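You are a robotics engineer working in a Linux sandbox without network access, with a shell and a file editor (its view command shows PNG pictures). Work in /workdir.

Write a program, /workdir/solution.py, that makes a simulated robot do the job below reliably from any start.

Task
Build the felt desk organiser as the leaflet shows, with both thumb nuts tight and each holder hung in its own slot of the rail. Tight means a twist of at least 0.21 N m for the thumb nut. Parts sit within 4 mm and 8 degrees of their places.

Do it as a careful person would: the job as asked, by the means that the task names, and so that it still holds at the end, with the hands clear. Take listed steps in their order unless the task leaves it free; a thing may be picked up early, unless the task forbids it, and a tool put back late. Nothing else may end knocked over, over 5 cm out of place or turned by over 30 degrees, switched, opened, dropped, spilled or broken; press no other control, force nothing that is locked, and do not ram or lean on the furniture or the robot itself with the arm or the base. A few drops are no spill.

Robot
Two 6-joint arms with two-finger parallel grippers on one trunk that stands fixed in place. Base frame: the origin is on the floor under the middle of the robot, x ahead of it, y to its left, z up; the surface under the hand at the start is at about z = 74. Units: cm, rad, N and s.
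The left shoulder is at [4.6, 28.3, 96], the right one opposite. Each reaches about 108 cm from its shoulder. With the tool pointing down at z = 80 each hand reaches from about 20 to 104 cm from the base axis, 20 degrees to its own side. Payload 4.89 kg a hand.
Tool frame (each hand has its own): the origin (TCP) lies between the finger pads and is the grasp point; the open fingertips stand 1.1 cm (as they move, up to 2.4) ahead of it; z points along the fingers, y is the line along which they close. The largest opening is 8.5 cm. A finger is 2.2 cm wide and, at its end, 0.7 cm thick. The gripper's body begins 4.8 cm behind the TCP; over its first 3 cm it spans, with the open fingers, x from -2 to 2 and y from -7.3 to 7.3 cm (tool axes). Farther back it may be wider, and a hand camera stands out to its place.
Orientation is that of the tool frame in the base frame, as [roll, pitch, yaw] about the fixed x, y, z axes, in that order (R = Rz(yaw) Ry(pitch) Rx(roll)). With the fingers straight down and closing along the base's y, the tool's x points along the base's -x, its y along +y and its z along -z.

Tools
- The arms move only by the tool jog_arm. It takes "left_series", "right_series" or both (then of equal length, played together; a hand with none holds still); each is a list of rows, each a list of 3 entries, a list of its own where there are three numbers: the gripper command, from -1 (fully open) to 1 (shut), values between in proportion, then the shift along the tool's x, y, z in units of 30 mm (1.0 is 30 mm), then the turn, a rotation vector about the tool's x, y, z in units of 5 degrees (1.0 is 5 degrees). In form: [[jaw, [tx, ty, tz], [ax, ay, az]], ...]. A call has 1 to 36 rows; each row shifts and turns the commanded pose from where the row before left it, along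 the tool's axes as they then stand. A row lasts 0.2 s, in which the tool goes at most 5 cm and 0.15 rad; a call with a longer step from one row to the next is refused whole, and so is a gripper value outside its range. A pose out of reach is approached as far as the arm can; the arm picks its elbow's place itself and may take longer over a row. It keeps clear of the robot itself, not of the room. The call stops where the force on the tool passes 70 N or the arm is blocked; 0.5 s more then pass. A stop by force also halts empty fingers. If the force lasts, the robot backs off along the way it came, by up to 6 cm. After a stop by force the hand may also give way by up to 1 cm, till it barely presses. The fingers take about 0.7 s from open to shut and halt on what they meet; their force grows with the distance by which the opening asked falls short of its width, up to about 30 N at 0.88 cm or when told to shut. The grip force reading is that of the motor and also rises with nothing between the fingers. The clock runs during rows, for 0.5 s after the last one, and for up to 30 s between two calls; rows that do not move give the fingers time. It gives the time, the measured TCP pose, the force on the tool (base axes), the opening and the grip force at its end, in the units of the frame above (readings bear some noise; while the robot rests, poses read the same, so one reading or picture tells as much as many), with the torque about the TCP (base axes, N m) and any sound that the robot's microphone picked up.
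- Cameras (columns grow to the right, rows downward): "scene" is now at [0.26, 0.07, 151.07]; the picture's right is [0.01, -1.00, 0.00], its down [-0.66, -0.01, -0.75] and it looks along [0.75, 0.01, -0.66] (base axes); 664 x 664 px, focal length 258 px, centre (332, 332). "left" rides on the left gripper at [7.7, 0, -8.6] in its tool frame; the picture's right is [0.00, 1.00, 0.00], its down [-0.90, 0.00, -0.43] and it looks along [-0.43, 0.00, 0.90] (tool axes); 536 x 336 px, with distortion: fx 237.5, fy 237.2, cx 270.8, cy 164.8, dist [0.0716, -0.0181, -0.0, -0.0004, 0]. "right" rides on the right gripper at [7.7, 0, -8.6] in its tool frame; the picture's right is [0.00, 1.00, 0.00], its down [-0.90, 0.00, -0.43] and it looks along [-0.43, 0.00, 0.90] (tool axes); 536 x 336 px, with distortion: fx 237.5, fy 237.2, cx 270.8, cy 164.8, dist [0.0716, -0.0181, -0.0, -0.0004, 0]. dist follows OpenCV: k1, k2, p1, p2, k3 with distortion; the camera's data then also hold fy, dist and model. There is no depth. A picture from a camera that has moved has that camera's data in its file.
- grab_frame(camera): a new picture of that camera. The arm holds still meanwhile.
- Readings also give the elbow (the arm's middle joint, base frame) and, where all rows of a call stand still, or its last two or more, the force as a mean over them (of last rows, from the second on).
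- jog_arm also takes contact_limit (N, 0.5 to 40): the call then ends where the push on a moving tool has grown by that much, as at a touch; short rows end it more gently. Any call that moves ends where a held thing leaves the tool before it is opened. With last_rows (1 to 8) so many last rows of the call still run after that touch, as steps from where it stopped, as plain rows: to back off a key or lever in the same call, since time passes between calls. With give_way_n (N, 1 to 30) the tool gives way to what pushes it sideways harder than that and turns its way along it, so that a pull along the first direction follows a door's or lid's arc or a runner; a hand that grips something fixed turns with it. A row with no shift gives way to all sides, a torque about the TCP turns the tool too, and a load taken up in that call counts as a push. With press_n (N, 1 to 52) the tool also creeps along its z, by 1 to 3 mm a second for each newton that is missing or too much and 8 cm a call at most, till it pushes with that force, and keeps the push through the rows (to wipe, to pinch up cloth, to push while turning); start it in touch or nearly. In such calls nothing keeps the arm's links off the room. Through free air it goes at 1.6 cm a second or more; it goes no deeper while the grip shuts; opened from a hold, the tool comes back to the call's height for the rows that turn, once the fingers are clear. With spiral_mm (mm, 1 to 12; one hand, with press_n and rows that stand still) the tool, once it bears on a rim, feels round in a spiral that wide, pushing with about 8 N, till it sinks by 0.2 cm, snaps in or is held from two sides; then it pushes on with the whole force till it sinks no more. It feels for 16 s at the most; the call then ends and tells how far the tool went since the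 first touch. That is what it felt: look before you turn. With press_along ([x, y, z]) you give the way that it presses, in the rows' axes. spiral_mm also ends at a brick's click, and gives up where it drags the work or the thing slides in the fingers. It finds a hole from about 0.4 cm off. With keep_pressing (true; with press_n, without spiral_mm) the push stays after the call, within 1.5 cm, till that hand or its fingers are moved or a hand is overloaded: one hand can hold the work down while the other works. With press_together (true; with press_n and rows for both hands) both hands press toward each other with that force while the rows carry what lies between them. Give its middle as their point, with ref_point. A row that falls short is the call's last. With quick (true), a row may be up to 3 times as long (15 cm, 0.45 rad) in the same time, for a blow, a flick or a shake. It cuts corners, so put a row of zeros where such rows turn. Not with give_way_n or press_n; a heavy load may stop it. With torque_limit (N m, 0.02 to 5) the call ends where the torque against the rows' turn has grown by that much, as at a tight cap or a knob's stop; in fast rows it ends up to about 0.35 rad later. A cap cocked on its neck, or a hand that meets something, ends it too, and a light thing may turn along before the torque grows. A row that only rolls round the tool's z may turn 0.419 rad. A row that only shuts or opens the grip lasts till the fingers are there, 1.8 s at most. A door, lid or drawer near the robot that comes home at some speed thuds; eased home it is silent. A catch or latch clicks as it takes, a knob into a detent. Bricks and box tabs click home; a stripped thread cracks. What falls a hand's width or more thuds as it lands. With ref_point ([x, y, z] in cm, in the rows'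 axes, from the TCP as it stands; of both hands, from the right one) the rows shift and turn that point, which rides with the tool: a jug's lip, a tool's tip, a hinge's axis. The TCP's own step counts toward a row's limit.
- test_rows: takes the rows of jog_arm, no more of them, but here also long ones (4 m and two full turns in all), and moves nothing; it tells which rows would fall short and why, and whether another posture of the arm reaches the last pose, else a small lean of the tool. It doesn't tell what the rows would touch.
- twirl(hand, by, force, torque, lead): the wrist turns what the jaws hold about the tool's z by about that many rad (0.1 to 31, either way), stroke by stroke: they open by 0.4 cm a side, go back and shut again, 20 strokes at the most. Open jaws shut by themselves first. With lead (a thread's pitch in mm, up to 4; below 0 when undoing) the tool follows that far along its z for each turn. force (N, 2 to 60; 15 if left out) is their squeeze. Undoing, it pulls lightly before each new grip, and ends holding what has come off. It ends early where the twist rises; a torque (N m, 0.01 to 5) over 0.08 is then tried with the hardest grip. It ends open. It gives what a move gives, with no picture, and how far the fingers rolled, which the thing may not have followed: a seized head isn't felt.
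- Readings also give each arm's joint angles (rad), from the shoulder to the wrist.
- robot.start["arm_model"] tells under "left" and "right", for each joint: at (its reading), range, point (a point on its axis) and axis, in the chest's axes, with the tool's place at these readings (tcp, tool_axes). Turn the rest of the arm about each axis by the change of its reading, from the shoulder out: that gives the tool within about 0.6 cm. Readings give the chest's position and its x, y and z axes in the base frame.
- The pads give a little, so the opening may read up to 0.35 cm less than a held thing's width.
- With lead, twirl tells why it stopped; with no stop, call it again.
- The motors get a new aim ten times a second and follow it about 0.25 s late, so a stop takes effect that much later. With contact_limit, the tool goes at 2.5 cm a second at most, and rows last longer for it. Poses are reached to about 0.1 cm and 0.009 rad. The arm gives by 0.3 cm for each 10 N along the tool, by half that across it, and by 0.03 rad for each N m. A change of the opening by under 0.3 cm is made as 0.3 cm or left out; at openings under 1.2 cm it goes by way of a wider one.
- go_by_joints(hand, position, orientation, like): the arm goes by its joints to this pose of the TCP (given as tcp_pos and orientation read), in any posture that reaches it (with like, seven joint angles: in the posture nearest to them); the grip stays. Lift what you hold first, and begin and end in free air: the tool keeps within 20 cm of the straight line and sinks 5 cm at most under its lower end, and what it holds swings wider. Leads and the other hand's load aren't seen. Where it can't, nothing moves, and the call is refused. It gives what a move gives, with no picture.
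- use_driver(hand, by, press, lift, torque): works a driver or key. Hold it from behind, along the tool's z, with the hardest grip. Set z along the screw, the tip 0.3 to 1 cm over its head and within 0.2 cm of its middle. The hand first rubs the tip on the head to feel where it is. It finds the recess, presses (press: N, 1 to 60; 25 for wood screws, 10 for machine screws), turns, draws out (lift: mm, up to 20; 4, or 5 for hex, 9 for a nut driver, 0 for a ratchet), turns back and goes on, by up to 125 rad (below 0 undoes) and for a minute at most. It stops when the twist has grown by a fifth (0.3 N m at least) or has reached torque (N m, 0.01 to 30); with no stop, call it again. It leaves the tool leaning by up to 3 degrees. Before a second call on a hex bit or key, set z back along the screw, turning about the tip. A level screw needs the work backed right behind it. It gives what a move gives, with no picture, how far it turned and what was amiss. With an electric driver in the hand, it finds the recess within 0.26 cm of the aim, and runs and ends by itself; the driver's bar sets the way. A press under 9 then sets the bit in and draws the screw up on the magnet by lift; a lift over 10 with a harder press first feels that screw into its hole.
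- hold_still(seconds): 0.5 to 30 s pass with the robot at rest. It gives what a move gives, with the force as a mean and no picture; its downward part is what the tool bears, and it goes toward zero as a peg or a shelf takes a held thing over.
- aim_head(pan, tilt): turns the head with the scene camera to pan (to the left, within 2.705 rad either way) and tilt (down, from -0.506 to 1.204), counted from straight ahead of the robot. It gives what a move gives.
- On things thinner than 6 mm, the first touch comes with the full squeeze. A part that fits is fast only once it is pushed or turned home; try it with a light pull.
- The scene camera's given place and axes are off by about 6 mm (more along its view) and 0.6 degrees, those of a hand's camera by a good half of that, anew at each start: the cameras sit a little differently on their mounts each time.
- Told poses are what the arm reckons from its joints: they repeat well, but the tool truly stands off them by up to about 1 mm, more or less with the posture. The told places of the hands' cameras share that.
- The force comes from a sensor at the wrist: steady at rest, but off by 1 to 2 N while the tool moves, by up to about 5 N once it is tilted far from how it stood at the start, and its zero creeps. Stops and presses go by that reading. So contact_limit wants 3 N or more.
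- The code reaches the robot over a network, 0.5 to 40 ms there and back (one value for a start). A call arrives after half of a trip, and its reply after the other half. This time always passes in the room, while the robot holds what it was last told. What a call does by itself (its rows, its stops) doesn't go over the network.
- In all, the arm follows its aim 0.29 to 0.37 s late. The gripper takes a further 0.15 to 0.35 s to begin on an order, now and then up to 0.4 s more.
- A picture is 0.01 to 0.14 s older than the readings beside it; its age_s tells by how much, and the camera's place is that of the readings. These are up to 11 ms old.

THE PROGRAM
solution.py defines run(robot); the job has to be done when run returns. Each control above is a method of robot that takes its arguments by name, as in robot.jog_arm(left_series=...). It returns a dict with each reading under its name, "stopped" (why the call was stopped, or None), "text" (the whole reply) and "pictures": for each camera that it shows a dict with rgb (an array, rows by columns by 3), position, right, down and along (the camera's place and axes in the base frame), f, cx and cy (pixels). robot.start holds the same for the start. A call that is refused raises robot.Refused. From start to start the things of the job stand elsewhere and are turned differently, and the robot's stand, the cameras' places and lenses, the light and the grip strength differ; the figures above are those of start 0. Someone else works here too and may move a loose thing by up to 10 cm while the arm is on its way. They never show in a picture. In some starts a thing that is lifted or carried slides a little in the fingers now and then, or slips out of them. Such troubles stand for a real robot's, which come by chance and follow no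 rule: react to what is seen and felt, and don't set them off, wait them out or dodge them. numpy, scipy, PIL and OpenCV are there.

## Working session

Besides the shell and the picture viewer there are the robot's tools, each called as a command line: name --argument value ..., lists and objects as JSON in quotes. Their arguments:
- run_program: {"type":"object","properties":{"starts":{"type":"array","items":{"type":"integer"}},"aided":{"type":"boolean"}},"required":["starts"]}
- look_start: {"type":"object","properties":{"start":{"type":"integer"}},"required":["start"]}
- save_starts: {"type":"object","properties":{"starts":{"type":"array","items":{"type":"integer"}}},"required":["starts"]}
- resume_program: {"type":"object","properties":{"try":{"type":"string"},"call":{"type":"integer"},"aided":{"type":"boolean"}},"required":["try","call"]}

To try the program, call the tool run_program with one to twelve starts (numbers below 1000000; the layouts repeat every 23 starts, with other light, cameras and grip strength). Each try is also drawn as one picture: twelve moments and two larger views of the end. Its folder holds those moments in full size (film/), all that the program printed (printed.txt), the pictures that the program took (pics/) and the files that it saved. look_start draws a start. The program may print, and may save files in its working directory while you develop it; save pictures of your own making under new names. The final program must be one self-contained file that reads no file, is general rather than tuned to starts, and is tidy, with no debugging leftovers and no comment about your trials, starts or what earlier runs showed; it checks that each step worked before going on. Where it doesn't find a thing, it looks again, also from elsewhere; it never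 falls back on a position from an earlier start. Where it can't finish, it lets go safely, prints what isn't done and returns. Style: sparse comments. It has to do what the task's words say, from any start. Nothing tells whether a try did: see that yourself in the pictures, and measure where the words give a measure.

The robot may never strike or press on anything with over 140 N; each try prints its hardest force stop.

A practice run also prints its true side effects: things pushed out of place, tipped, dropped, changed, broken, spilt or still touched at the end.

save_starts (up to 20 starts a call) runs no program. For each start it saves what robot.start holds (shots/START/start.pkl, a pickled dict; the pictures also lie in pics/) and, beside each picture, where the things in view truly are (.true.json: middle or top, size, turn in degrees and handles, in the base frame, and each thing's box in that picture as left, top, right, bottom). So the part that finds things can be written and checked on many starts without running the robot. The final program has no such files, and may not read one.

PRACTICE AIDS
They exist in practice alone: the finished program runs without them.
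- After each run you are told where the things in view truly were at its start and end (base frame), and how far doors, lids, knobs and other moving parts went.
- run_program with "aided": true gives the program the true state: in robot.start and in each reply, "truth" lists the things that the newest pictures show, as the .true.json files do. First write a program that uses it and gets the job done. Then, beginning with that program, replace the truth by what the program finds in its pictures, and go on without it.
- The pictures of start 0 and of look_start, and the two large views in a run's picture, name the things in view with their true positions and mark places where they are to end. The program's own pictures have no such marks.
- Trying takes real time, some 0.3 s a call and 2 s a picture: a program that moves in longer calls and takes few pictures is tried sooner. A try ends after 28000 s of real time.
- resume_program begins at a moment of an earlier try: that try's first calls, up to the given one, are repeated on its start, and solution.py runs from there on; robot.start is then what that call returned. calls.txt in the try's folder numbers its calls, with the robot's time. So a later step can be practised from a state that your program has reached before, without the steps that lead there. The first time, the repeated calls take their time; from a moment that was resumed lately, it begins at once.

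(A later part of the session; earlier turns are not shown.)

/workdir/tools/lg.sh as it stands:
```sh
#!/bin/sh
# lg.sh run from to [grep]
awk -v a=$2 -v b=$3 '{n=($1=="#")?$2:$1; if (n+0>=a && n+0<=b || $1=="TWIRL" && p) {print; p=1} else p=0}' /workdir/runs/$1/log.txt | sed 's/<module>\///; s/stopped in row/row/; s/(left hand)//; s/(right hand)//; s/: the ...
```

run_program --starts '[69,73,87,88,89,91,70,72,74,81]' --aided true

```text
start 69: the program ran to its end; ended at 1559 s after 747 calls; force stops 0; side effects: none; picture: runs/032_start69/film.png
truly, at the start (base frame, cm): organiser base middle [88.2, -3.3, 83.0], turned -99.0 degrees; grooved post middle [94.9, -28.8, 83.4], turned -97.0 degrees; grooved post middle [94.1, -35.3, 83.4], turned -97.0 degrees; wide felt panel middle [87.8, 37.0, 78.4], turned 3.0 degrees; narrow felt panel middle [88.0, 32.6, 77.3], turned 3.0 degrees; slotted rail middle [88.2, 27.7, 76.0], turned 3.0 degrees; top bar middle [78.8, 20.4, 74.5], turned 0.0 degrees; pen cup middle [77.5, -34.7, 77.7], turned -103.0 degrees; clip dish middle [70.0, 12.1, 75.6], turned 168.0 degrees; marker pocket middle [67.9, -16.9, 76.7], turned 174.0 degrees; cable hook middle [69.3, 3.2, 76.5], turned -14.0 degrees; thumb nut middle [63.9, -31.2, 74.8], turned 176.0 degrees; thumb nut middle [73.2, -5.2, 74.8], turned 82.0 degrees; slotted holder middle [88.0, 32.6, 75.1], turned -87.0 degrees
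truly, at the end (base frame, cm): organiser base middle [78.8, -1.3, 83.0], turned -94.0 degrees; grooved post middle [81.7, 13.6, 82.5], turned -95.0 degrees; grooved post middle [79.5, -16.5, 82.5], turned 84.0 degrees; wide felt panel middle [80.6, -1.4, 78.9], turned -94.0 degrees; narrow felt panel middle [80.6, -1.3, 87.3], turned -94.0 degrees; slotted rail middle [80.2, -1.4, 83.6], turned -94.0 degrees; top bar middle [80.7, -1.4, 90.7], turned -94.0 degrees; pen cup middle [78.5, 9.0, 81.2], turned -94.0 degrees; clip dish middle [78.0, 2.1, 83.4], turned -94.0 degrees; marker pocket middle [78.1, -4.7, 82.3], turned -94.0 degrees; cable hook middle [77.4, -11.3, 82.5], turned -94.0 degrees; thumb nut middle [79.5, -16.9, 92.0], turned 24.0 degrees; thumb nut middle [81.8, 14.0, 92.0], turned 170.0 degrees
144 the second post slipped out of the right hand
167 the second post lies another way round
171 the second post lies another way round
175 the second post lies another way round
179 the second post lies another way round
375 the first nut was not where the fingers came down
401 the first nut was not where the fingers came down
570 the marker pocket slipped out of the left hand
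672 the pen cup is not where it was
747 The organiser is built.
calls 747 clock 1559 wall 2571 cpu 129 MB 399

start 73: the program ran to its end; ended at 1373 s after 620 calls; force stops 0; side effects: none; picture: runs/032_start73/film.png
truly, at the start (base frame, cm): organiser base middle [95.5, -5.5, 83.0], turned -78.0 degrees; grooved post middle [91.2, -31.0, 83.4], turned -78.0 degrees; grooved post middle [92.6, -37.3, 83.4], turned -78.0 degrees; wide felt panel middle [87.8, 31.3, 78.4], turned -1.0 degrees; narrow felt panel middle [87.7, 26.8, 77.3], turned -1.0 degrees; slotted rail middle [87.6, 21.9, 76.0], turned -1.0 degrees; top bar middle [87.6, 16.1, 74.5], turned -1.0 degrees; pen cup middle [74.8, -5.4, 77.7], turned -114.0 degrees; clip dish middle [79.8, 9.3, 75.6], turned -45.0 degrees; marker pocket middle [72.8, 8.8, 76.7], turned -91.0 degrees; cable hook middle [82.6, -8.7, 76.5], turned -167.0 degrees; thumb nut middle [80.9, -40.1, 74.8], turned -32.0 degrees; thumb nut middle [75.5, -25.0, 74.8], turned 4.0 degrees; slotted holder middle [87.7, 26.8, 75.1], turned -91.0 degrees
truly, at the end (base frame, cm): organiser base middle [76.1, -3.5, 83.0], turned -91.0 degrees; grooved post middle [77.7, -18.7, 82.5], turned 89.0 degrees; grooved post middle [78.1, 11.6, 82.5], turned -90.0 degrees; wide felt panel middle [77.9, -3.6, 79.0], turned -91.0 degrees; narrow felt panel middle [77.9, -3.6, 87.4], turned 89.0 degrees; slotted rail middle [77.5, -3.5, 83.6], turned -91.0 degrees; top bar middle [77.9, -3.5, 90.7], turned 89.0 degrees; pen cup middle [75.2, 6.6, 81.2], turned -91.0 degrees; clip dish middle [75.0, -0.1, 83.4], turned -91.0 degrees; marker pocket middle [75.6, -6.9, 82.3], turned -91.0 degrees; cable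 hook middle [75.2, -13.6, 82.5], turned -91.0 degrees; thumb nut middle [77.6, -19.0, 92.0], turned -130.0 degrees; thumb nut middle [78.1, 11.9, 92.0], turned -157.0 degrees
620 The organiser is built.
calls 620 clock 1373 wall 2351 cpu 100 MB 308

start 87: the program ran to its end; ended at 1315 s after 572 calls; force stops 0; side effects: none; picture: runs/032_start87/film.png
truly, at the start (base frame, cm): organiser base middle [87.3, -10.5, 83.0], turned -94.0 degrees; grooved post middle [96.8, -36.7, 83.4], turned -54.0 degrees; wide felt panel middle [87.8, 24.1, 78.4], turned -3.0 degrees; narrow felt panel middle [87.6, 19.6, 77.3], turned -3.0 degrees; slotted rail middle [87.4, 14.7, 76.0], turned -3.0 degrees; top bar middle [82.0, 10.3, 74.5], turned 0.0 degrees; pen cup middle [65.0, -14.1, 77.7], turned -179.0 degrees; clip dish middle [68.7, -3.4, 75.6], turned -81.0 degrees; marker pocket middle [73.1, -14.7, 76.7], turned -10.0 degrees; cable hook middle [66.2, -38.0, 76.5], turned -104.0 degrees; thumb nut middle [74.2, -21.6, 74.8], turned 90.0 degrees; thumb nut middle [68.7, -21.0, 74.8], turned 134.0 degrees; slotted holder middle [87.6, 19.6, 75.1], turned -93.0 degrees
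truly, at the end (base frame, cm): organiser base middle [81.6, -10.5, 83.0], turned -71.0 degrees; grooved post middle [88.1, -24.2, 82.5], turned 109.0 degrees; grooved post middle [78.5, 4.5, 82.5], turned -71.0 degrees; wide felt panel middle [83.3, -9.8, 79.0], turned -71.0 degrees; narrow felt panel middle [83.2, -9.8, 87.3], turned -71.0 degrees; slotted rail middle [82.9, -9.9, 83.6], turned -71.0 degrees; top bar middle [83.2, -9.8, 90.7], turned -71.0 degrees; pen cup middle [77.3, -1.1, 81.2], turned -71.0 degrees; clip dish middle [79.4, -7.6, 83.4], turned -71.0 degrees; marker pocket middle [82.3, -13.8, 82.3], turned -71.0 degrees; cable hook middle [84.1, -20.2, 82.5], turned -71.0 degrees; thumb nut middle [88.3, -24.6, 92.0], turned 106.0 degrees; thumb nut middle [78.3, 4.8, 92.0], turned -84.0 degrees
572 The organiser is built.
calls 572 clock 1315 wall 2290 cpu 97 MB 306

start 88: the program ran to its end; ended at 1416 s after 636 calls; force stops 0; side effects: none; picture: runs/032_start88/film.png
truly, at the start (base frame, cm): organiser base middle [93.9, -10.8, 83.0], turned -90.0 degrees; grooved post middle [94.0, -35.7, 83.4], turned -66.0 degrees; grooved post middle [96.6, -41.6, 83.4], turned -66.0 degrees; wide felt panel middle [77.2, 26.1, 78.4], turned 9.0 degrees; narrow felt panel middle [78.0, 21.6, 77.3], turned 9.0 degrees; slotted rail middle [78.8, 16.8, 76.0], turned 9.0 degrees; top bar middle [82.8, 9.9, 74.5], turned 1.0 degrees; pen cup middle [83.5, -54.8, 77.7], turned -34.0 degrees; clip dish middle [68.3, -25.1, 75.6], turned 75.0 degrees; marker pocket middle [70.1, -5.2, 76.7], turned 122.0 degrees; cable hook middle [72.2, -14.4, 76.5], turned -126.0 degrees; thumb nut middle [68.2, -35.8, 74.8], turned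 -58.0 degrees; thumb nut middle [65.5, -11.8, 74.8], turned 109.0 degrees; slotted holder middle [78.0, 21.6, 75.1], turned -81.0 degrees; peg holder middle [95.2, -38.5, 76.0], turned -66.0 degrees
truly, at the end (base frame, cm): organiser base middle [69.4, -12.9, 83.0], turned -90.0 degrees; grooved post middle [71.3, -28.1, 82.5], turned 90.0 degrees; grooved post middle [71.1, 2.2, 82.5], turned -88.0 degrees; wide felt panel middle [71.2, -12.9, 79.0], turned 90.0 degrees; narrow felt panel middle [71.2, -12.9, 87.4], turned 90.0 degrees; slotted rail middle [70.9, -12.9, 83.6], turned -90.0 degrees; top bar middle [71.3, -12.8, 90.7], turned 90.0 degrees; pen cup middle [68.3, -2.9, 81.2], turned -90.0 degrees; clip dish middle [68.3, -9.6, 83.4], turned -90.0 degrees; marker pocket middle [69.0, -16.3, 82.3], turned -90.0 degrees; cable hook middle [68.8, -23.2, 82.5], turned -90.0 degrees; thumb nut middle [71.3, -28.4, 92.0], turned -36.0 degrees; thumb nut middle [71.1, 2.6, 92.0], turned -90.0 degrees
412 the second nut was not where the fingers came down
636 The organiser is built.
calls 636 clock 1416 wall 2396 cpu 106 MB 304

start 89: the program ran to its end; ended at 1342 s after 595 calls; force stops 0; side effects: none; picture: runs/032_start89/film.png
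truly, at the start (base frame, cm): organiser base middle [90.7, -6.6, 83.0], turned -96.0 degrees; grooved post middle [85.1, -33.1, 83.4], turned -51.0 degrees; grooved post middle [89.2, -38.1, 83.4], turned -51.0 degrees; wide felt panel middle [86.8, 30.4, 78.4], turned -1.0 degrees; narrow felt panel middle [86.7, 25.9, 77.3], turned -1.0 degrees; slotted rail middle [86.7, 21.0, 76.0], turned -1.0 degrees; top bar middle [83.6, 13.8, 74.5], turned 0.0 degrees; pen cup middle [71.4, -40.5, 77.7], turned 74.0 degrees; clip dish middle [77.8, 2.3, 75.6], turned -60.0 degrees; marker pocket middle [66.0, -2.9, 76.7], turned 86.0 degrees; cable hook middle [73.8, -20.1, 76.5], turned -179.0 degrees; thumb nut middle [66.2, -19.7, 74.8], turned -140.0 degrees; thumb nut middle [79.3, -13.7, 74.8], turned 37.0 degrees; slotted holder middle [86.7, 25.9, 75.1], turned -91.0 degrees
truly, at the end (base frame, cm): organiser base middle [75.4, -6.6, 83.0], turned -88.0 degrees; grooved post middle [76.7, 8.5, 82.5], turned -89.0 degrees; grooved post middle [77.7, -21.7, 82.5], turned 92.0 degrees; wide felt panel middle [77.2, -6.7, 79.0], turned -88.0 degrees; narrow felt panel middle [77.1, -6.7, 87.3], turned -88.0 degrees; slotted rail middle [76.8, -6.6, 83.6], turned -88.0 degrees; top bar middle [77.2, -6.5, 90.7], turned 92.0 degrees; pen cup middle [74.0, 3.4, 81.2], turned -88.0 degrees; clip dish middle [74.2, -3.4, 83.4], turned -88.0 degrees; marker pocket middle [75.1, -10.1, 82.3], turned -88.0 degrees; cable hook middle [75.0, -16.8, 82.5], turned -88.0 degrees; thumb nut middle [76.7, 8.9, 92.0], turned -25.0 degrees; thumb nut middle [77.8, -22.1, 92.0], turned -47.0 degrees
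595 The organiser is built.
calls 595 clock 1342 wall 2258 cpu 92 MB 307

start 91: the program ran to its end; ended at 1452 s after 657 calls; force stops 0; side effects: none; picture: runs/032_start91/film.png
truly, at the start (base frame, cm): organiser base middle [94.5, -5.0, 83.0], turned -90.0 degrees; grooved post middle [86.0, -34.3, 83.4], turned -97.0 degrees; grooved post middle [85.3, -40.8, 83.4], turned -97.0 degrees; wide felt panel middle [90.5, 31.2, 78.4], turned -8.0 degrees; narrow felt panel middle [89.8, 26.8, 77.3], turned -8.0 degrees; slotted rail middle [89.2, 21.9, 76.0], turned -8.0 degrees; top bar middle [87.2, 15.9, 74.5], turned 1.0 degrees; pen cup middle [81.4, -17.3, 77.7], turned -31.0 degrees; clip dish middle [81.4, -6.0, 75.6], turned 159.0 degrees; marker pocket middle [77.5, 10.3, 76.7], turned 82.0 degrees; cable hook middle [72.2, -38.9, 76.5], turned 75.0 degrees; thumb nut middle [74.9, -9.8, 74.8], turned 113.0 degrees; thumb nut middle [75.5, -25.2, 74.8], turned 83.0 degrees; peg holder middle [85.7, -37.4, 76.0], turned -97.0 degrees; slotted holder middle [89.8, 26.8, 75.1], turned -98.0 degrees
truly, at the end (base frame, cm): organiser base middle [75.1, -5.1, 83.0], turned -90.0 degrees; grooved post middle [76.9, -20.2, 82.5], turned 90.0 degrees; grooved post middle [76.9, 10.0, 82.5], turned -90.0 degrees; wide felt panel middle [77.0, -5.1, 79.1], turned 90.0 degrees; narrow felt panel middle [76.9, -5.2, 87.6], turned -90.0 degrees; slotted rail middle [76.5, -5.1, 83.8], turned -90.0 degrees; top bar middle [76.9, -5.1, 90.7], turned -90.0 degrees; pen cup middle [74.1, 5.0, 81.4], turned -90.0 degrees; clip dish middle [74.0, -1.6, 83.6], turned -90.0 degrees; marker pocket middle [74.7, -8.5, 82.5], turned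 -90.0 degrees; cable hook middle [74.4, -15.2, 82.7], turned -90.0 degrees; thumb nut middle [76.9, -20.6, 92.0], turned 28.0 degrees; thumb nut middle [77.0, 10.4, 92.0], turned -147.0 degrees
367 the first nut was not where the fingers came down
657 The organiser is built.
calls 657 clock 1452 wall 2347 cpu 103 MB 307

start 70: the program ran to its end; ended at 1490 s after 629 calls; force stops 0; side effects: none; picture: runs/032_start70/film.png
truly, at the start (base frame, cm): organiser base middle [92.2, -5.6, 83.0], turned 106.0 degrees; grooved post middle [91.6, -33.7, 83.4], turned -99.0 degrees; grooved post middle [90.5, -40.1, 83.4], turned -99.0 degrees; wide felt panel middle [85.4, 29.7, 78.4], turned 3.0 degrees; narrow felt panel middle [85.7, 25.2, 77.3], turned 3.0 degrees; slotted rail middle [86.0, 20.3, 76.0], turned 3.0 degrees; top bar middle [87.0, 15.3, 74.5], turned 0.0 degrees; pen cup middle [79.4, -35.2, 77.7], turned 104.0 degrees; clip dish middle [70.7, -3.0, 75.6], turned -39.0 degrees; marker pocket middle [78.3, -6.2, 76.7], turned -162.0 degrees; cable hook middle [77.0, -19.2, 76.5], turned 72.0 degrees; thumb nut middle [72.7, -41.3, 74.8], turned -24.0 degrees; thumb nut middle [77.2, -27.3, 74.8], turned -47.0 degrees; slotted holder middle [85.7, 25.2, 75.1], turned -87.0 degrees
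truly, at the end (base frame, cm): organiser base middle [74.0, -7.5, 83.0], turned 90.0 degrees; grooved post middle [72.2, 7.5, 82.5], turned -90.0 degrees; grooved post middle [72.1, -22.7, 82.5], turned 90.0 degrees; wide felt panel middle [72.1, -7.5, 79.0], turned -90.0 degrees; narrow felt panel middle [72.2, -7.5, 87.4], turned -90.0 degrees; slotted rail middle [72.6, -7.6, 83.7], turned 90.0 degrees; top bar middle [72.2, -7.5, 90.7], turned -90.0 degrees; pen cup middle [75.0, -17.7, 81.2], turned 90.0 degrees; clip dish middle [75.1, -11.0, 83.4], turned 90.0 degrees; marker pocket middle [74.4, -4.1, 82.3], turned 90.0 degrees; cable hook middle [74.8, 2.5, 82.5], turned 90.0 degrees; thumb nut middle [72.2, 8.0, 92.0], turned -175.0 degrees; thumb nut middle [72.1, -23.0, 92.0], turned 153.0 degrees
449 the right arm did not get there: it has no clear way
629 The organiser is built.
calls 629 clock 1490 wall 2568 cpu 115 MB 306

start 72: the program ran to its end; ended at 1353 s after 596 calls; force stops 0; side effects: none; picture: runs/032_start72/film.png
truly, at the start (base frame, cm): organiser base middle [87.5, -2.3, 83.0], turned -89.0 degrees; grooved post middle [95.3, -28.1, 83.4], turned -89.0 degrees; grooved post middle [95.4, -34.6, 83.4], turned -89.0 degrees; wide felt panel middle [90.4, 35.6, 78.4], turned 0.0 degrees; narrow felt panel middle [90.3, 31.1, 77.3], turned 0.0 degrees; slotted rail middle [102.0, 26.2, 75.8], turned 0.0 degrees; top bar middle [84.6, 21.3, 74.5], turned 0.0 degrees; pen cup middle [77.2, 6.2, 77.7], turned -9.0 degrees; clip dish middle [65.5, 6.2, 75.6], turned -74.0 degrees; marker pocket middle [75.1, -15.1, 76.7], turned 52.0 degrees; cable hook middle [74.7, -8.0, 76.5], turned -88.0 degrees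; thumb nut middle [68.6, -24.1, 74.8], turned -177.0 degrees; thumb nut middle [91.9, -42.6, 74.8], turned -5.0 degrees; slotted holder middle [90.3, 31.1, 75.1], turned -90.0 degrees; peg holder middle [95.3, -31.2, 76.0], turned -89.0 degrees; spear finial middle [70.5, -64.5, 75.5], turned 180.0 degrees
truly, at the end (base frame, cm): organiser base middle [75.8, -2.3, 83.0], turned -93.0 degrees; grooved post middle [76.9, -17.6, 82.5], turned 87.0 degrees; grooved post middle [78.4, 12.6, 82.5], turned -93.0 degrees; wide felt panel middle [77.6, -2.6, 79.0], turned 87.0 degrees; narrow felt panel middle [77.6, -2.5, 87.4], turned 87.0 degrees; slotted rail middle [77.2, -2.4, 83.7], turned -93.0 degrees; top bar middle [77.7, -2.5, 90.7], turned 87.0 degrees; pen cup middle [75.3, 7.8, 81.2], turned -93.0 degrees; clip dish middle [74.9, 1.1, 83.4], turned -93.0 degrees; marker pocket middle [75.2, -5.7, 82.3], turned -93.0 degrees; cable hook middle [74.6, -12.5, 82.5], turned -93.0 degrees; thumb nut middle [78.4, 13.0, 92.0], turned 65.0 degrees; thumb nut middle [76.8, -17.9, 92.0], turned -151.0 degrees
596 The organiser is built.
calls 596 clock 1353 wall 2276 cpu 97 MB 308

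start 74: the program ran to its end; ended at 1655 s after 819 calls; force stops 0; side effects: none; picture: runs/032_start74/film.png
truly, at the start (base frame, cm): organiser base middle [80.9, -12.9, 83.0], turned -78.0 degrees; grooved post middle [87.5, -35.4, 83.4], turned -90.0 degrees; grooved post middle [87.5, -41.9, 83.4], turned -90.0 degrees; wide felt panel middle [84.2, 26.5, 78.4], turned 8.0 degrees; narrow felt panel middle [84.8, 22.1, 77.3], turned 8.0 degrees; slotted rail middle [85.5, 17.2, 76.0], turned 8.0 degrees; top bar middle [82.9, 9.1, 74.5], turned -3.0 degrees; pen cup middle [99.2, -24.8, 77.7], turned -174.0 degrees; clip dish middle [66.1, -21.1, 75.6], turned 35.0 degrees; marker pocket middle [96.4, -15.1, 76.7], turned -127.0 degrees; cable hook middle [72.8, -37.1, 76.5], turned 146.0 degrees; thumb nut middle [78.4, -39.3, 74.8], turned 10.0 degrees; thumb nut middle [82.9, -51.2, 74.8], turned 171.0 degrees; slotted holder middle [84.8, 22.1, 75.1], turned -82.0 degrees; peg holder middle [87.5, -38.5, 76.0], turned -90.0 degrees
truly, at the end (base frame, cm): organiser base middle [69.2, -12.9, 83.0], turned -90.0 degrees; grooved post middle [70.9, 2.3, 82.5], turned -88.0 degrees; grooved post middle [71.1, -27.9, 82.5], turned 90.0 degrees; wide felt panel middle [71.0, -12.8, 79.0], turned 90.0 degrees; narrow felt panel middle [71.0, -12.8, 87.3], turned 90.0 degrees; slotted rail middle [70.6, -12.8, 83.6], turned -90.0 degrees; top bar middle [71.0, -12.9, 90.7], turned -90.0 degrees; pen cup middle [68.1, -2.7, 81.2], turned -90.0 degrees; clip dish middle [68.1, -9.6, 83.4], turned -90.0 degrees; marker pocket middle [68.8, -16.3, 82.3], turned -90.0 degrees; cable hook middle [68.5, -22.9, 82.5], turned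 -90.0 degrees; thumb nut middle [70.9, 2.6, 92.0], turned 95.0 degrees; thumb nut middle [71.1, -28.4, 92.0], turned 36.0 degrees
158 the second post is not yet in its place
231 the rail slipped out of the left hand
335 the top bar slipped out of the left hand
499 the cable hook slipped out of the right hand
566 the cable hook slipped out of the left hand
751 the pen cup slipped out of the right hand
819 The organiser is built.
calls 819 clock 1655 wall 2763 cpu 127 MB 302

start 81: the program ran to its end; ended at 1386 s after 633 calls; force stops 0; side effects: none; picture: runs/032_start81/film.png
truly, at the start (base frame, cm): organiser base middle [88.7, 7.7, 83.0], turned -88.0 degrees; grooved post middle [74.9, -4.3, 83.4], turned -95.0 degrees; grooved post middle [74.4, -10.8, 83.4], turned -95.0 degrees; wide felt panel middle [82.6, 46.7, 78.4], turned 4.0 degrees; narrow felt panel middle [83.0, 42.2, 77.3], turned 4.0 degrees; slotted rail middle [83.3, 37.3, 76.0], turned 4.0 degrees; top bar middle [65.7, 13.3, 74.5], turned 90.0 degrees; pen cup middle [73.5, 5.0, 77.7], turned -19.0 degrees; clip dish middle [77.8, 23.0, 75.6], turned 12.0 degrees; marker pocket middle [73.5, 12.8, 76.7], turned 93.0 degrees; cable hook middle [69.3, -17.5, 76.5], turned 6.0 degrees; thumb nut middle [102.2, -13.2, 74.8], turned 62.0 degrees; thumb nut middle [93.3, -19.8, 74.8], turned -124.0 degrees; peg holder middle [74.6, -7.4, 76.0], turned -95.0 degrees
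truly, at the end (base frame, cm): organiser base middle [86.0, 7.6, 83.0], turned -96.0 degrees; grooved post middle [89.4, 22.4, 82.5], turned -97.0 degrees; grooved post middle [86.1, -7.6, 82.5], turned 84.0 degrees; wide felt panel middle [87.8, 7.5, 79.0], turned 84.0 degrees; narrow felt panel middle [87.7, 7.4, 87.4], turned -96.0 degrees; slotted rail middle [87.4, 7.5, 83.6], turned -96.0 degrees; top bar middle [87.7, 7.4, 90.7], turned 84.0 degrees; pen cup middle [86.0, 17.7, 81.2], turned -96.0 degrees; clip dish middle [85.2, 11.1, 83.4], turned -96.0 degrees; marker pocket middle [85.2, 4.3, 82.3], turned -96.0 degrees; cable hook middle [84.1, -2.4, 82.5], turned -96.0 degrees; thumb nut middle [89.4, 22.8, 92.0], turned -129.0 degrees; thumb nut middle [86.1, -8.1, 92.0], turned -171.0 degrees; spear finial middle [70.5, -54.5, 75.5], turned 180.0 degrees
395 the second nut is not yet in its place
409 the second nut did not come free
484 the marker pocket was not where the fingers came down
633 The organiser is built.
calls 633 clock 1386 wall 2323 cpu 95 MB 304
```

```bash
cd /workdir; f(){ echo "== $1"; tools/lg.sh $1 $2 $3 | grep -v TEST | sed 's/base moved[^e]*e[^e]*err/B err/' | cut -c1-230; }; f 032_start69 366 376; f 032_start69 394 402; f 032_start88 404 413; f 032_start91 360 368; f 032_start81 372 425
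```

```text
== 032_start69
  369 t634 take/travel r p[80.96,-46.94,86.94] F[0.7,0.2,0.0] M[-0.01,0.1,0.01] w8.51
  370 t635 take/jaws r p[80.96,-46.93,86.93] F[1.0,-0.2,-0.3] M[0.04,0.15,0.02] w5.85
# 371 refit first nut n1 seen [0.48] moved [0.33,-0.27,0.0] 0.2deg err[-0.04,0.27,0.0] yaw-149.9/115.0 tilt0.0/0
  372 t637 mount_all/take r p[81.43,-47.23,81.81] F[0.4,-0.3,0.2] M[0.06,0.06,0.0] w5.85
  373 t640 mount_all/take r p[81.31,-47.22,76.88] F[0.4,-0.1,0.2] M[0.03,0.06,0.0] w5.85
# 374 refit first nut n1 seen [0.16] moved [0.0,-0.0,-0.0] 0.0deg err[-0.04,0.27,0.0] yaw-149.9/115.0 tilt0.0/0
  375 t642 miss/back_off r p[81.33,-47.21,81.85] F[0.8,-0.7,-0.6] M[0.11,0.1,-0.01] w5.85
# 375 PRINT the first nut was not where the fingers came down
== 032_start69
# 394 confirm first nut 0.55 leaning False at [81.4,-47.5,74.8] merit 0.55 err[-0.04,0.01,-0.0] yaw-146.2/115.0 tilt0.0/0
# 394 plan first nut right set down cost 7.2 tool z[-0.0,0.0,-1.0] x[-0.9,0.44,0.0] at [-0.0,0.0,2.8]
  396 t667 take/travel r p[81.36,-47.51,86.9] F[0.6,0.0,-0.3] M[0.01,0.06,0.0] w8.51
  397 t668 take/jaws r p[81.36,-47.52,86.87] F[0.4,0.3,0.1] M[-0.03,0.04,0.0] w5.85
# 398 refit first nut n1 seen [0.83] moved [0.03,0.02,0.0] 0.1deg err[-0.01,0.03,-0.0] yaw-146.2/115.0 tilt0.0/0
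  399 t670 mount_all/take r p[81.52,-47.46,82.25] F[2.6,-0.7,7.1] M[0.21,-0.01,-0.04] w6.22
  400 t672 mount_all/take r p[81.44,-47.45,80.93] F[0.6,-0.4,-0.7] M[0.07,0.08,-0.01] w5.77 STOP row 6  limit
  401 t674 miss/back_off r p[81.32,-47.42,86.01] F[-0.1,-0.3,-0.6] M[0.05,-0.03,-0.01] w5.85
# 401 PRINT the first nut was not where the fingers came down
== 032_start88
  406 t886 take/travel r p[68.24,-35.95,86.84] F[-0.3,-0.1,0.5] M[0.04,-0.03,0.01] w3.63
  407 t888 take/jaws r p[68.24,-35.95,86.84] F[-0.5,-0.3,0.3] M[0.07,-0.06,0.01] w5.85
# 408 refit second nut n1 seen [0.79] moved [0.05,0.05,0.0] 0.0deg err[0.07,-0.07,0.0] yaw-3.8/-58.0 tilt0.0/0
  409 t890 mount_all/take r p[68.32,-35.88,81.85] F[-1.0,-0.1,0.5] M[0.04,-0.12,0.0] w5.85
  410 t893 mount_all/take r p[68.28,-35.85,76.77] F[-1.1,0.1,1.1] M[0.0,-0.13,0.02] w5.85
# 411 refit second nut n1 seen [0.05] moved [-0.0,0.0,0.0] 0.0deg err[2.07,9.63,0.0] yaw-3.8/-54.0 tilt0.0/0
  412 t895 miss/back_off r p[68.29,-35.84,81.78] F[-0.9,-0.9,-0.2] M[0.14,-0.11,0.0] w5.85
# 412 PRINT the second nut was not where the fingers came down
== 032_start91
  361 t625 take/travel r p[74.74,-28.3,86.47] F[0.4,-0.8,0.1] M[0.12,0.07,0.0] w8.52
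  362 t626 take/jaws r p[74.75,-28.3,86.44] F[0.9,-0.5,0.1] M[0.09,0.15,0.02] w5.84
# 363 refit first nut n1 seen [0.82] moved [0.03,0.01,0.0] 0.0deg err[-0.0,-0.13,0.0] yaw-103.6/83.0 tilt0.0/0
  364 t628 mount_all/take r p[75.08,-27.02,81.63] F[0.8,-0.4,0.0] M[0.07,0.14,0.02] w5.84
  365 t631 mount_all/take r p[75.38,-25.84,76.8] F[1.0,-0.1,0.4] M[0.02,0.15,0.03] w5.84
# 366 refit first nut n1 seen [0.0] moved [0.0,0.0,0.0] 0.0deg err[-0.0,-0.13,0.0] yaw-103.6/83.0 tilt0.0/0
  367 t634 miss/back_off r p[75.11,-27.11,81.6] F[0.6,0.3,-0.2] M[-0.02,0.11,0.0] w5.84
# 367 PRINT the first nut was not where the fingers came down
== 032_start81
# 372 refit second nut n3 seen [0.69,0.68] moved [0.01,-0.01,-0.01] 0.4deg err[0.06,0.13,-0.01] yaw-66.6/-110.0 tilt0.6/1 B err[-0.02,0.18,0.05] yaw-96.1/-96.0 tilt0.0/0 off [-0.0,-0.11,2.18] 0.8
  373 t818 mount_all/insert r p[85.58,-8.17,96.84] F[-0.2,0.3,-0.3] M[-0.04,-0.05,0.02] w2.73
  374 t819 enter/feel r p[85.58,-8.16,96.84] F[-0.3,0.1,-0.5] M[0.0,-0.05,0.02] w2.73
  375 t820 enter/settle r p[85.58,-8.11,95.99] F[-0.3,0.1,-0.4] M[-0.02,-0.05,0.02] w2.73
  376 t823 insert/enter r p[85.57,-8.18,95.29] F[-0.4,-0.4,-0.3] M[-0.01,-0.08,0.01] w2.73 STOP row 10  limit
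  377 t824 is_caught/is_caught r p[85.57,-8.15,95.33] F[-0.4,-0.7,-0.3] M[0.03,-0.09,0.03] w2.73 STOP row 4  limit
  378 t825 is_caught/is_caught r p[85.57,-8.15,95.32] F[-0.2,-0.4,-0.3] M[0.02,-0.05,0.03] w2.73
# 378 caught True [0.03,-0.02,0.69]
  379 t826 tighten/jaws r p[85.58,-8.14,95.21] F[-0.2,0.1,-0.2] M[0.0,-0.04,0.03] w3.61
  380 t828 insert/tighten r p[86.12,-7.88,95.4] F[-0.6,0.0,-0.3] M[-0.03,-0.1,0.02] w3.61
  381 t875 insert/tighten r p[86.02,-8.03,95.64] F[-0.1,0.1,-0.4] M[0.01,-0.04,0.0] w0.0 STOP the grip shut on nothing
TWIRL clock: 874.8 | fingers rolled: 9.076 | strokes: 4 | stopped: the grip shut on nothing
  382 t877 insert/tighten r p[86.02,-8.03,95.64] F[-0.2,-0.1,-0.4] M[0.04,-0.03,0.0] w0.0 STOP the jaws are shut,and hold nothing
TWIRL clock: 877.0 | fingers rolled: 0.0 | strokes: 0 | stopped: the jaws are shut,and hold nothing
  383 t879 insert/tighten r p[86.02,-8.03,95.64] F[-0.1,-0.3,-0.5] M[0.03,-0.04,0.0] w0.0 STOP the jaws are shut,and hold nothing
TWIRL clock: 879.1 | fingers rolled: 0.0 | strokes: 0 | stopped: the jaws are shut,and hold nothing
  384 t881 insert/tighten r p[86.02,-8.03,95.64] F[-0.4,-0.1,-0.5] M[0.03,-0.06,0.0] w0.0 STOP the jaws are shut,and hold nothing
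TWIRL clock: 881.3 | fingers rolled: 0.0 | strokes: 0 | stopped: the jaws are shut,and hold nothing
  385 t884 insert/tighten r p[86.02,-8.03,95.64] F[0.0,-0.1,-0.3] M[0.02,-0.03,0.0] w0.0 STOP the jaws are shut,and hold nothing
TWIRL clock: 883.5 | fingers rolled: 0.0 | strokes: 0 | stopped: the jaws are shut,and hold nothing
  386 t886 insert/tighten r p[86.02,-8.03,95.64] F[-0.2,-0.1,-0.4] M[0.03,-0.07,0.0] w0.0 STOP the jaws are shut,and hold nothing
TWIRL clock: 885.6 | fingers rolled: 0.0 | strokes: 0 | stopped: the jaws are shut,and hold nothing
  387 t888 insert/tighten r p[86.02,-8.03,95.64] F[-0.1,-0.2,-0.4] M[0.04,-0.03,0.0] w0.0 STOP the jaws are shut,and hold nothing
TWIRL clock: 887.8 | fingers rolled: 0.0 | strokes: 0 | stopped: the jaws are shut,and hold nothing
# 391 refit second nut n2 seen [0.68,0.36,0.48] moved [-0.11,0.15,-0.07] 0.0deg err[-0.14,0.37,-0.57] yaw-96.1/91.0 tilt0.0/0 B err[-0.09,0.17,0.05] yaw-96.1/-96.0 tilt0.0/0 off [-0.15,-0.05,-0.0
  392 t896 let_go/jaws r p[86.02,-8.11,95.61] F[0.0,0.2,-0.6] M[-0.02,-0.01,0.02] w3.61
  393 t899 let_go/back_off r p[84.68,-8.5,100.59] F[-0.1,0.1,-0.8] M[0.01,-0.03,0.03] w3.61
# 395 refit second nut n2 seen [0.7,0.86] moved [0.08,-0.2,0.55] 1.6deg err[-0.07,0.17,-0.02] yaw-96.9/91.0 tilt1.4/0 B err[-0.11,0.17,0.05] yaw-96.1/-96.0 tilt0.0/0 off [0.03,0.05,0.48] 1.6
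# 395 PRINT the second nut is not yet in its place
# 395 plan second nut right set down cost 9.3 tool z[0.21,0.11,-0.97] x[-0.89,-0.38,-0.24] at [0.2,-0.4,2.8]
  399 t907 take/travel r p[83.65,-9.24,104.12] F[0.2,0.1,-0.5] M[0.0,-0.01,0.01] w3.61
  400 t908 take/jaws r p[83.65,-9.23,104.15] F[-0.1,0.1,-0.5] M[0.0,-0.05,0.0] w5.81
# 401 refit second nut n1 seen [0.85] moved [-0.01,-0.02,-0.0] 0.1deg err[-0.07,0.15,-0.02] yaw-96.9/91.0 tilt1.4/0
  402 t910 mount_all/take r p[84.63,-8.62,99.32] F[0.1,0.2,0.6] M[-0.04,0.03,0.01] w5.81
  403 t913 mount_all/take r p[85.7,-8.18,94.46] F[-0.3,-0.1,0.0] M[0.02,-0.06,0.02] w5.81
# 404 refit second nut n1 seen [0.65] moved [0.02,-0.0,0.01] 0.1deg err[-0.05,0.15,-0.01] yaw-96.9/91.0 tilt1.3/0
  405 t915 take/jaws r p[85.68,-8.16,94.49] F[-0.7,2.4,0.0] M[0.13,-0.07,0.0] w2.75
  406 t917 lift/draw_out r p[85.68,-8.15,94.5] F[-1.5,0.5,0.1] M[0.0,-0.03,-0.01] w2.75 STOP row 4  limit
  407 t917 lift/draw_out r p[85.68,-8.15,94.5] F[-1.7,3.1,-0.1] M[-0.06,-0.13,0.0] w2.75
  408 t919 let_go/jaws r p[85.68,-8.25,94.48] F[-0.1,0.2,0.1] M[-0.01,-0.05,0.0] w3.67
  409 t921 let_go/back_off r p[84.64,-8.77,99.36] F[-0.4,0.2,0.0] M[0.0,-0.09,-0.01] w3.67
# 409 PRINT the second nut did not come free
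# 416 confirm second nut 0.62 leaning True at [86.1,-7.9,92.4] merit 0.62 err[0.04,0.21,-0.12] yaw-90.2/91.0 tilt0.5/0
# 416 plan second nut right mount cost 7.5 tool z[-0.01,0.0,-1.0] x[1.0,-0.0,-0.01] at [-0.0,-0.6,2.7]
  418 t935 take/travel r p[85.62,-7.97,99.34] F[-0.2,0.4,-0.8] M[-0.06,-0.03,0.01] w8.51
  419 t936 take/jaws r p[85.62,-7.97,99.34] F[0.1,0.2,-0.9] M[-0.02,0.0,0.01] w5.83
# 420 refit second nut n1 seen [0.74] moved [-0.08,-0.05,0.01] 0.5deg err[-0.04,0.16,-0.11] yaw-90.2/91.0 tilt0.0/0
  421 t938 mount_all/take r p[85.51,-8.0,99.32] F[0.2,0.5,-0.7] M[-0.07,0.03,0.01] w5.83
  422 t941 mount_all/take r p[85.46,-7.93,94.28] F[0.0,0.1,-0.1] M[-0.01,-0.01,0.03] w5.83
# 423 refit second nut n1 seen [0.68] moved [-0.06,0.0,0.01] 0.0deg err[-0.1,0.16,-0.1] yaw-90.2/91.0 tilt0.0/0
  424 t943 take/jaws r p[85.47,-7.94,94.29] F[0.3,0.0,-0.4] M[-0.03,0.01,0.04] w2.79
  425 t944 tighten/jaws r p[85.47,-7.94,94.29] F[0.3,0.3,-0.4] M[-0.04,0.04,0.03] w3.61
```

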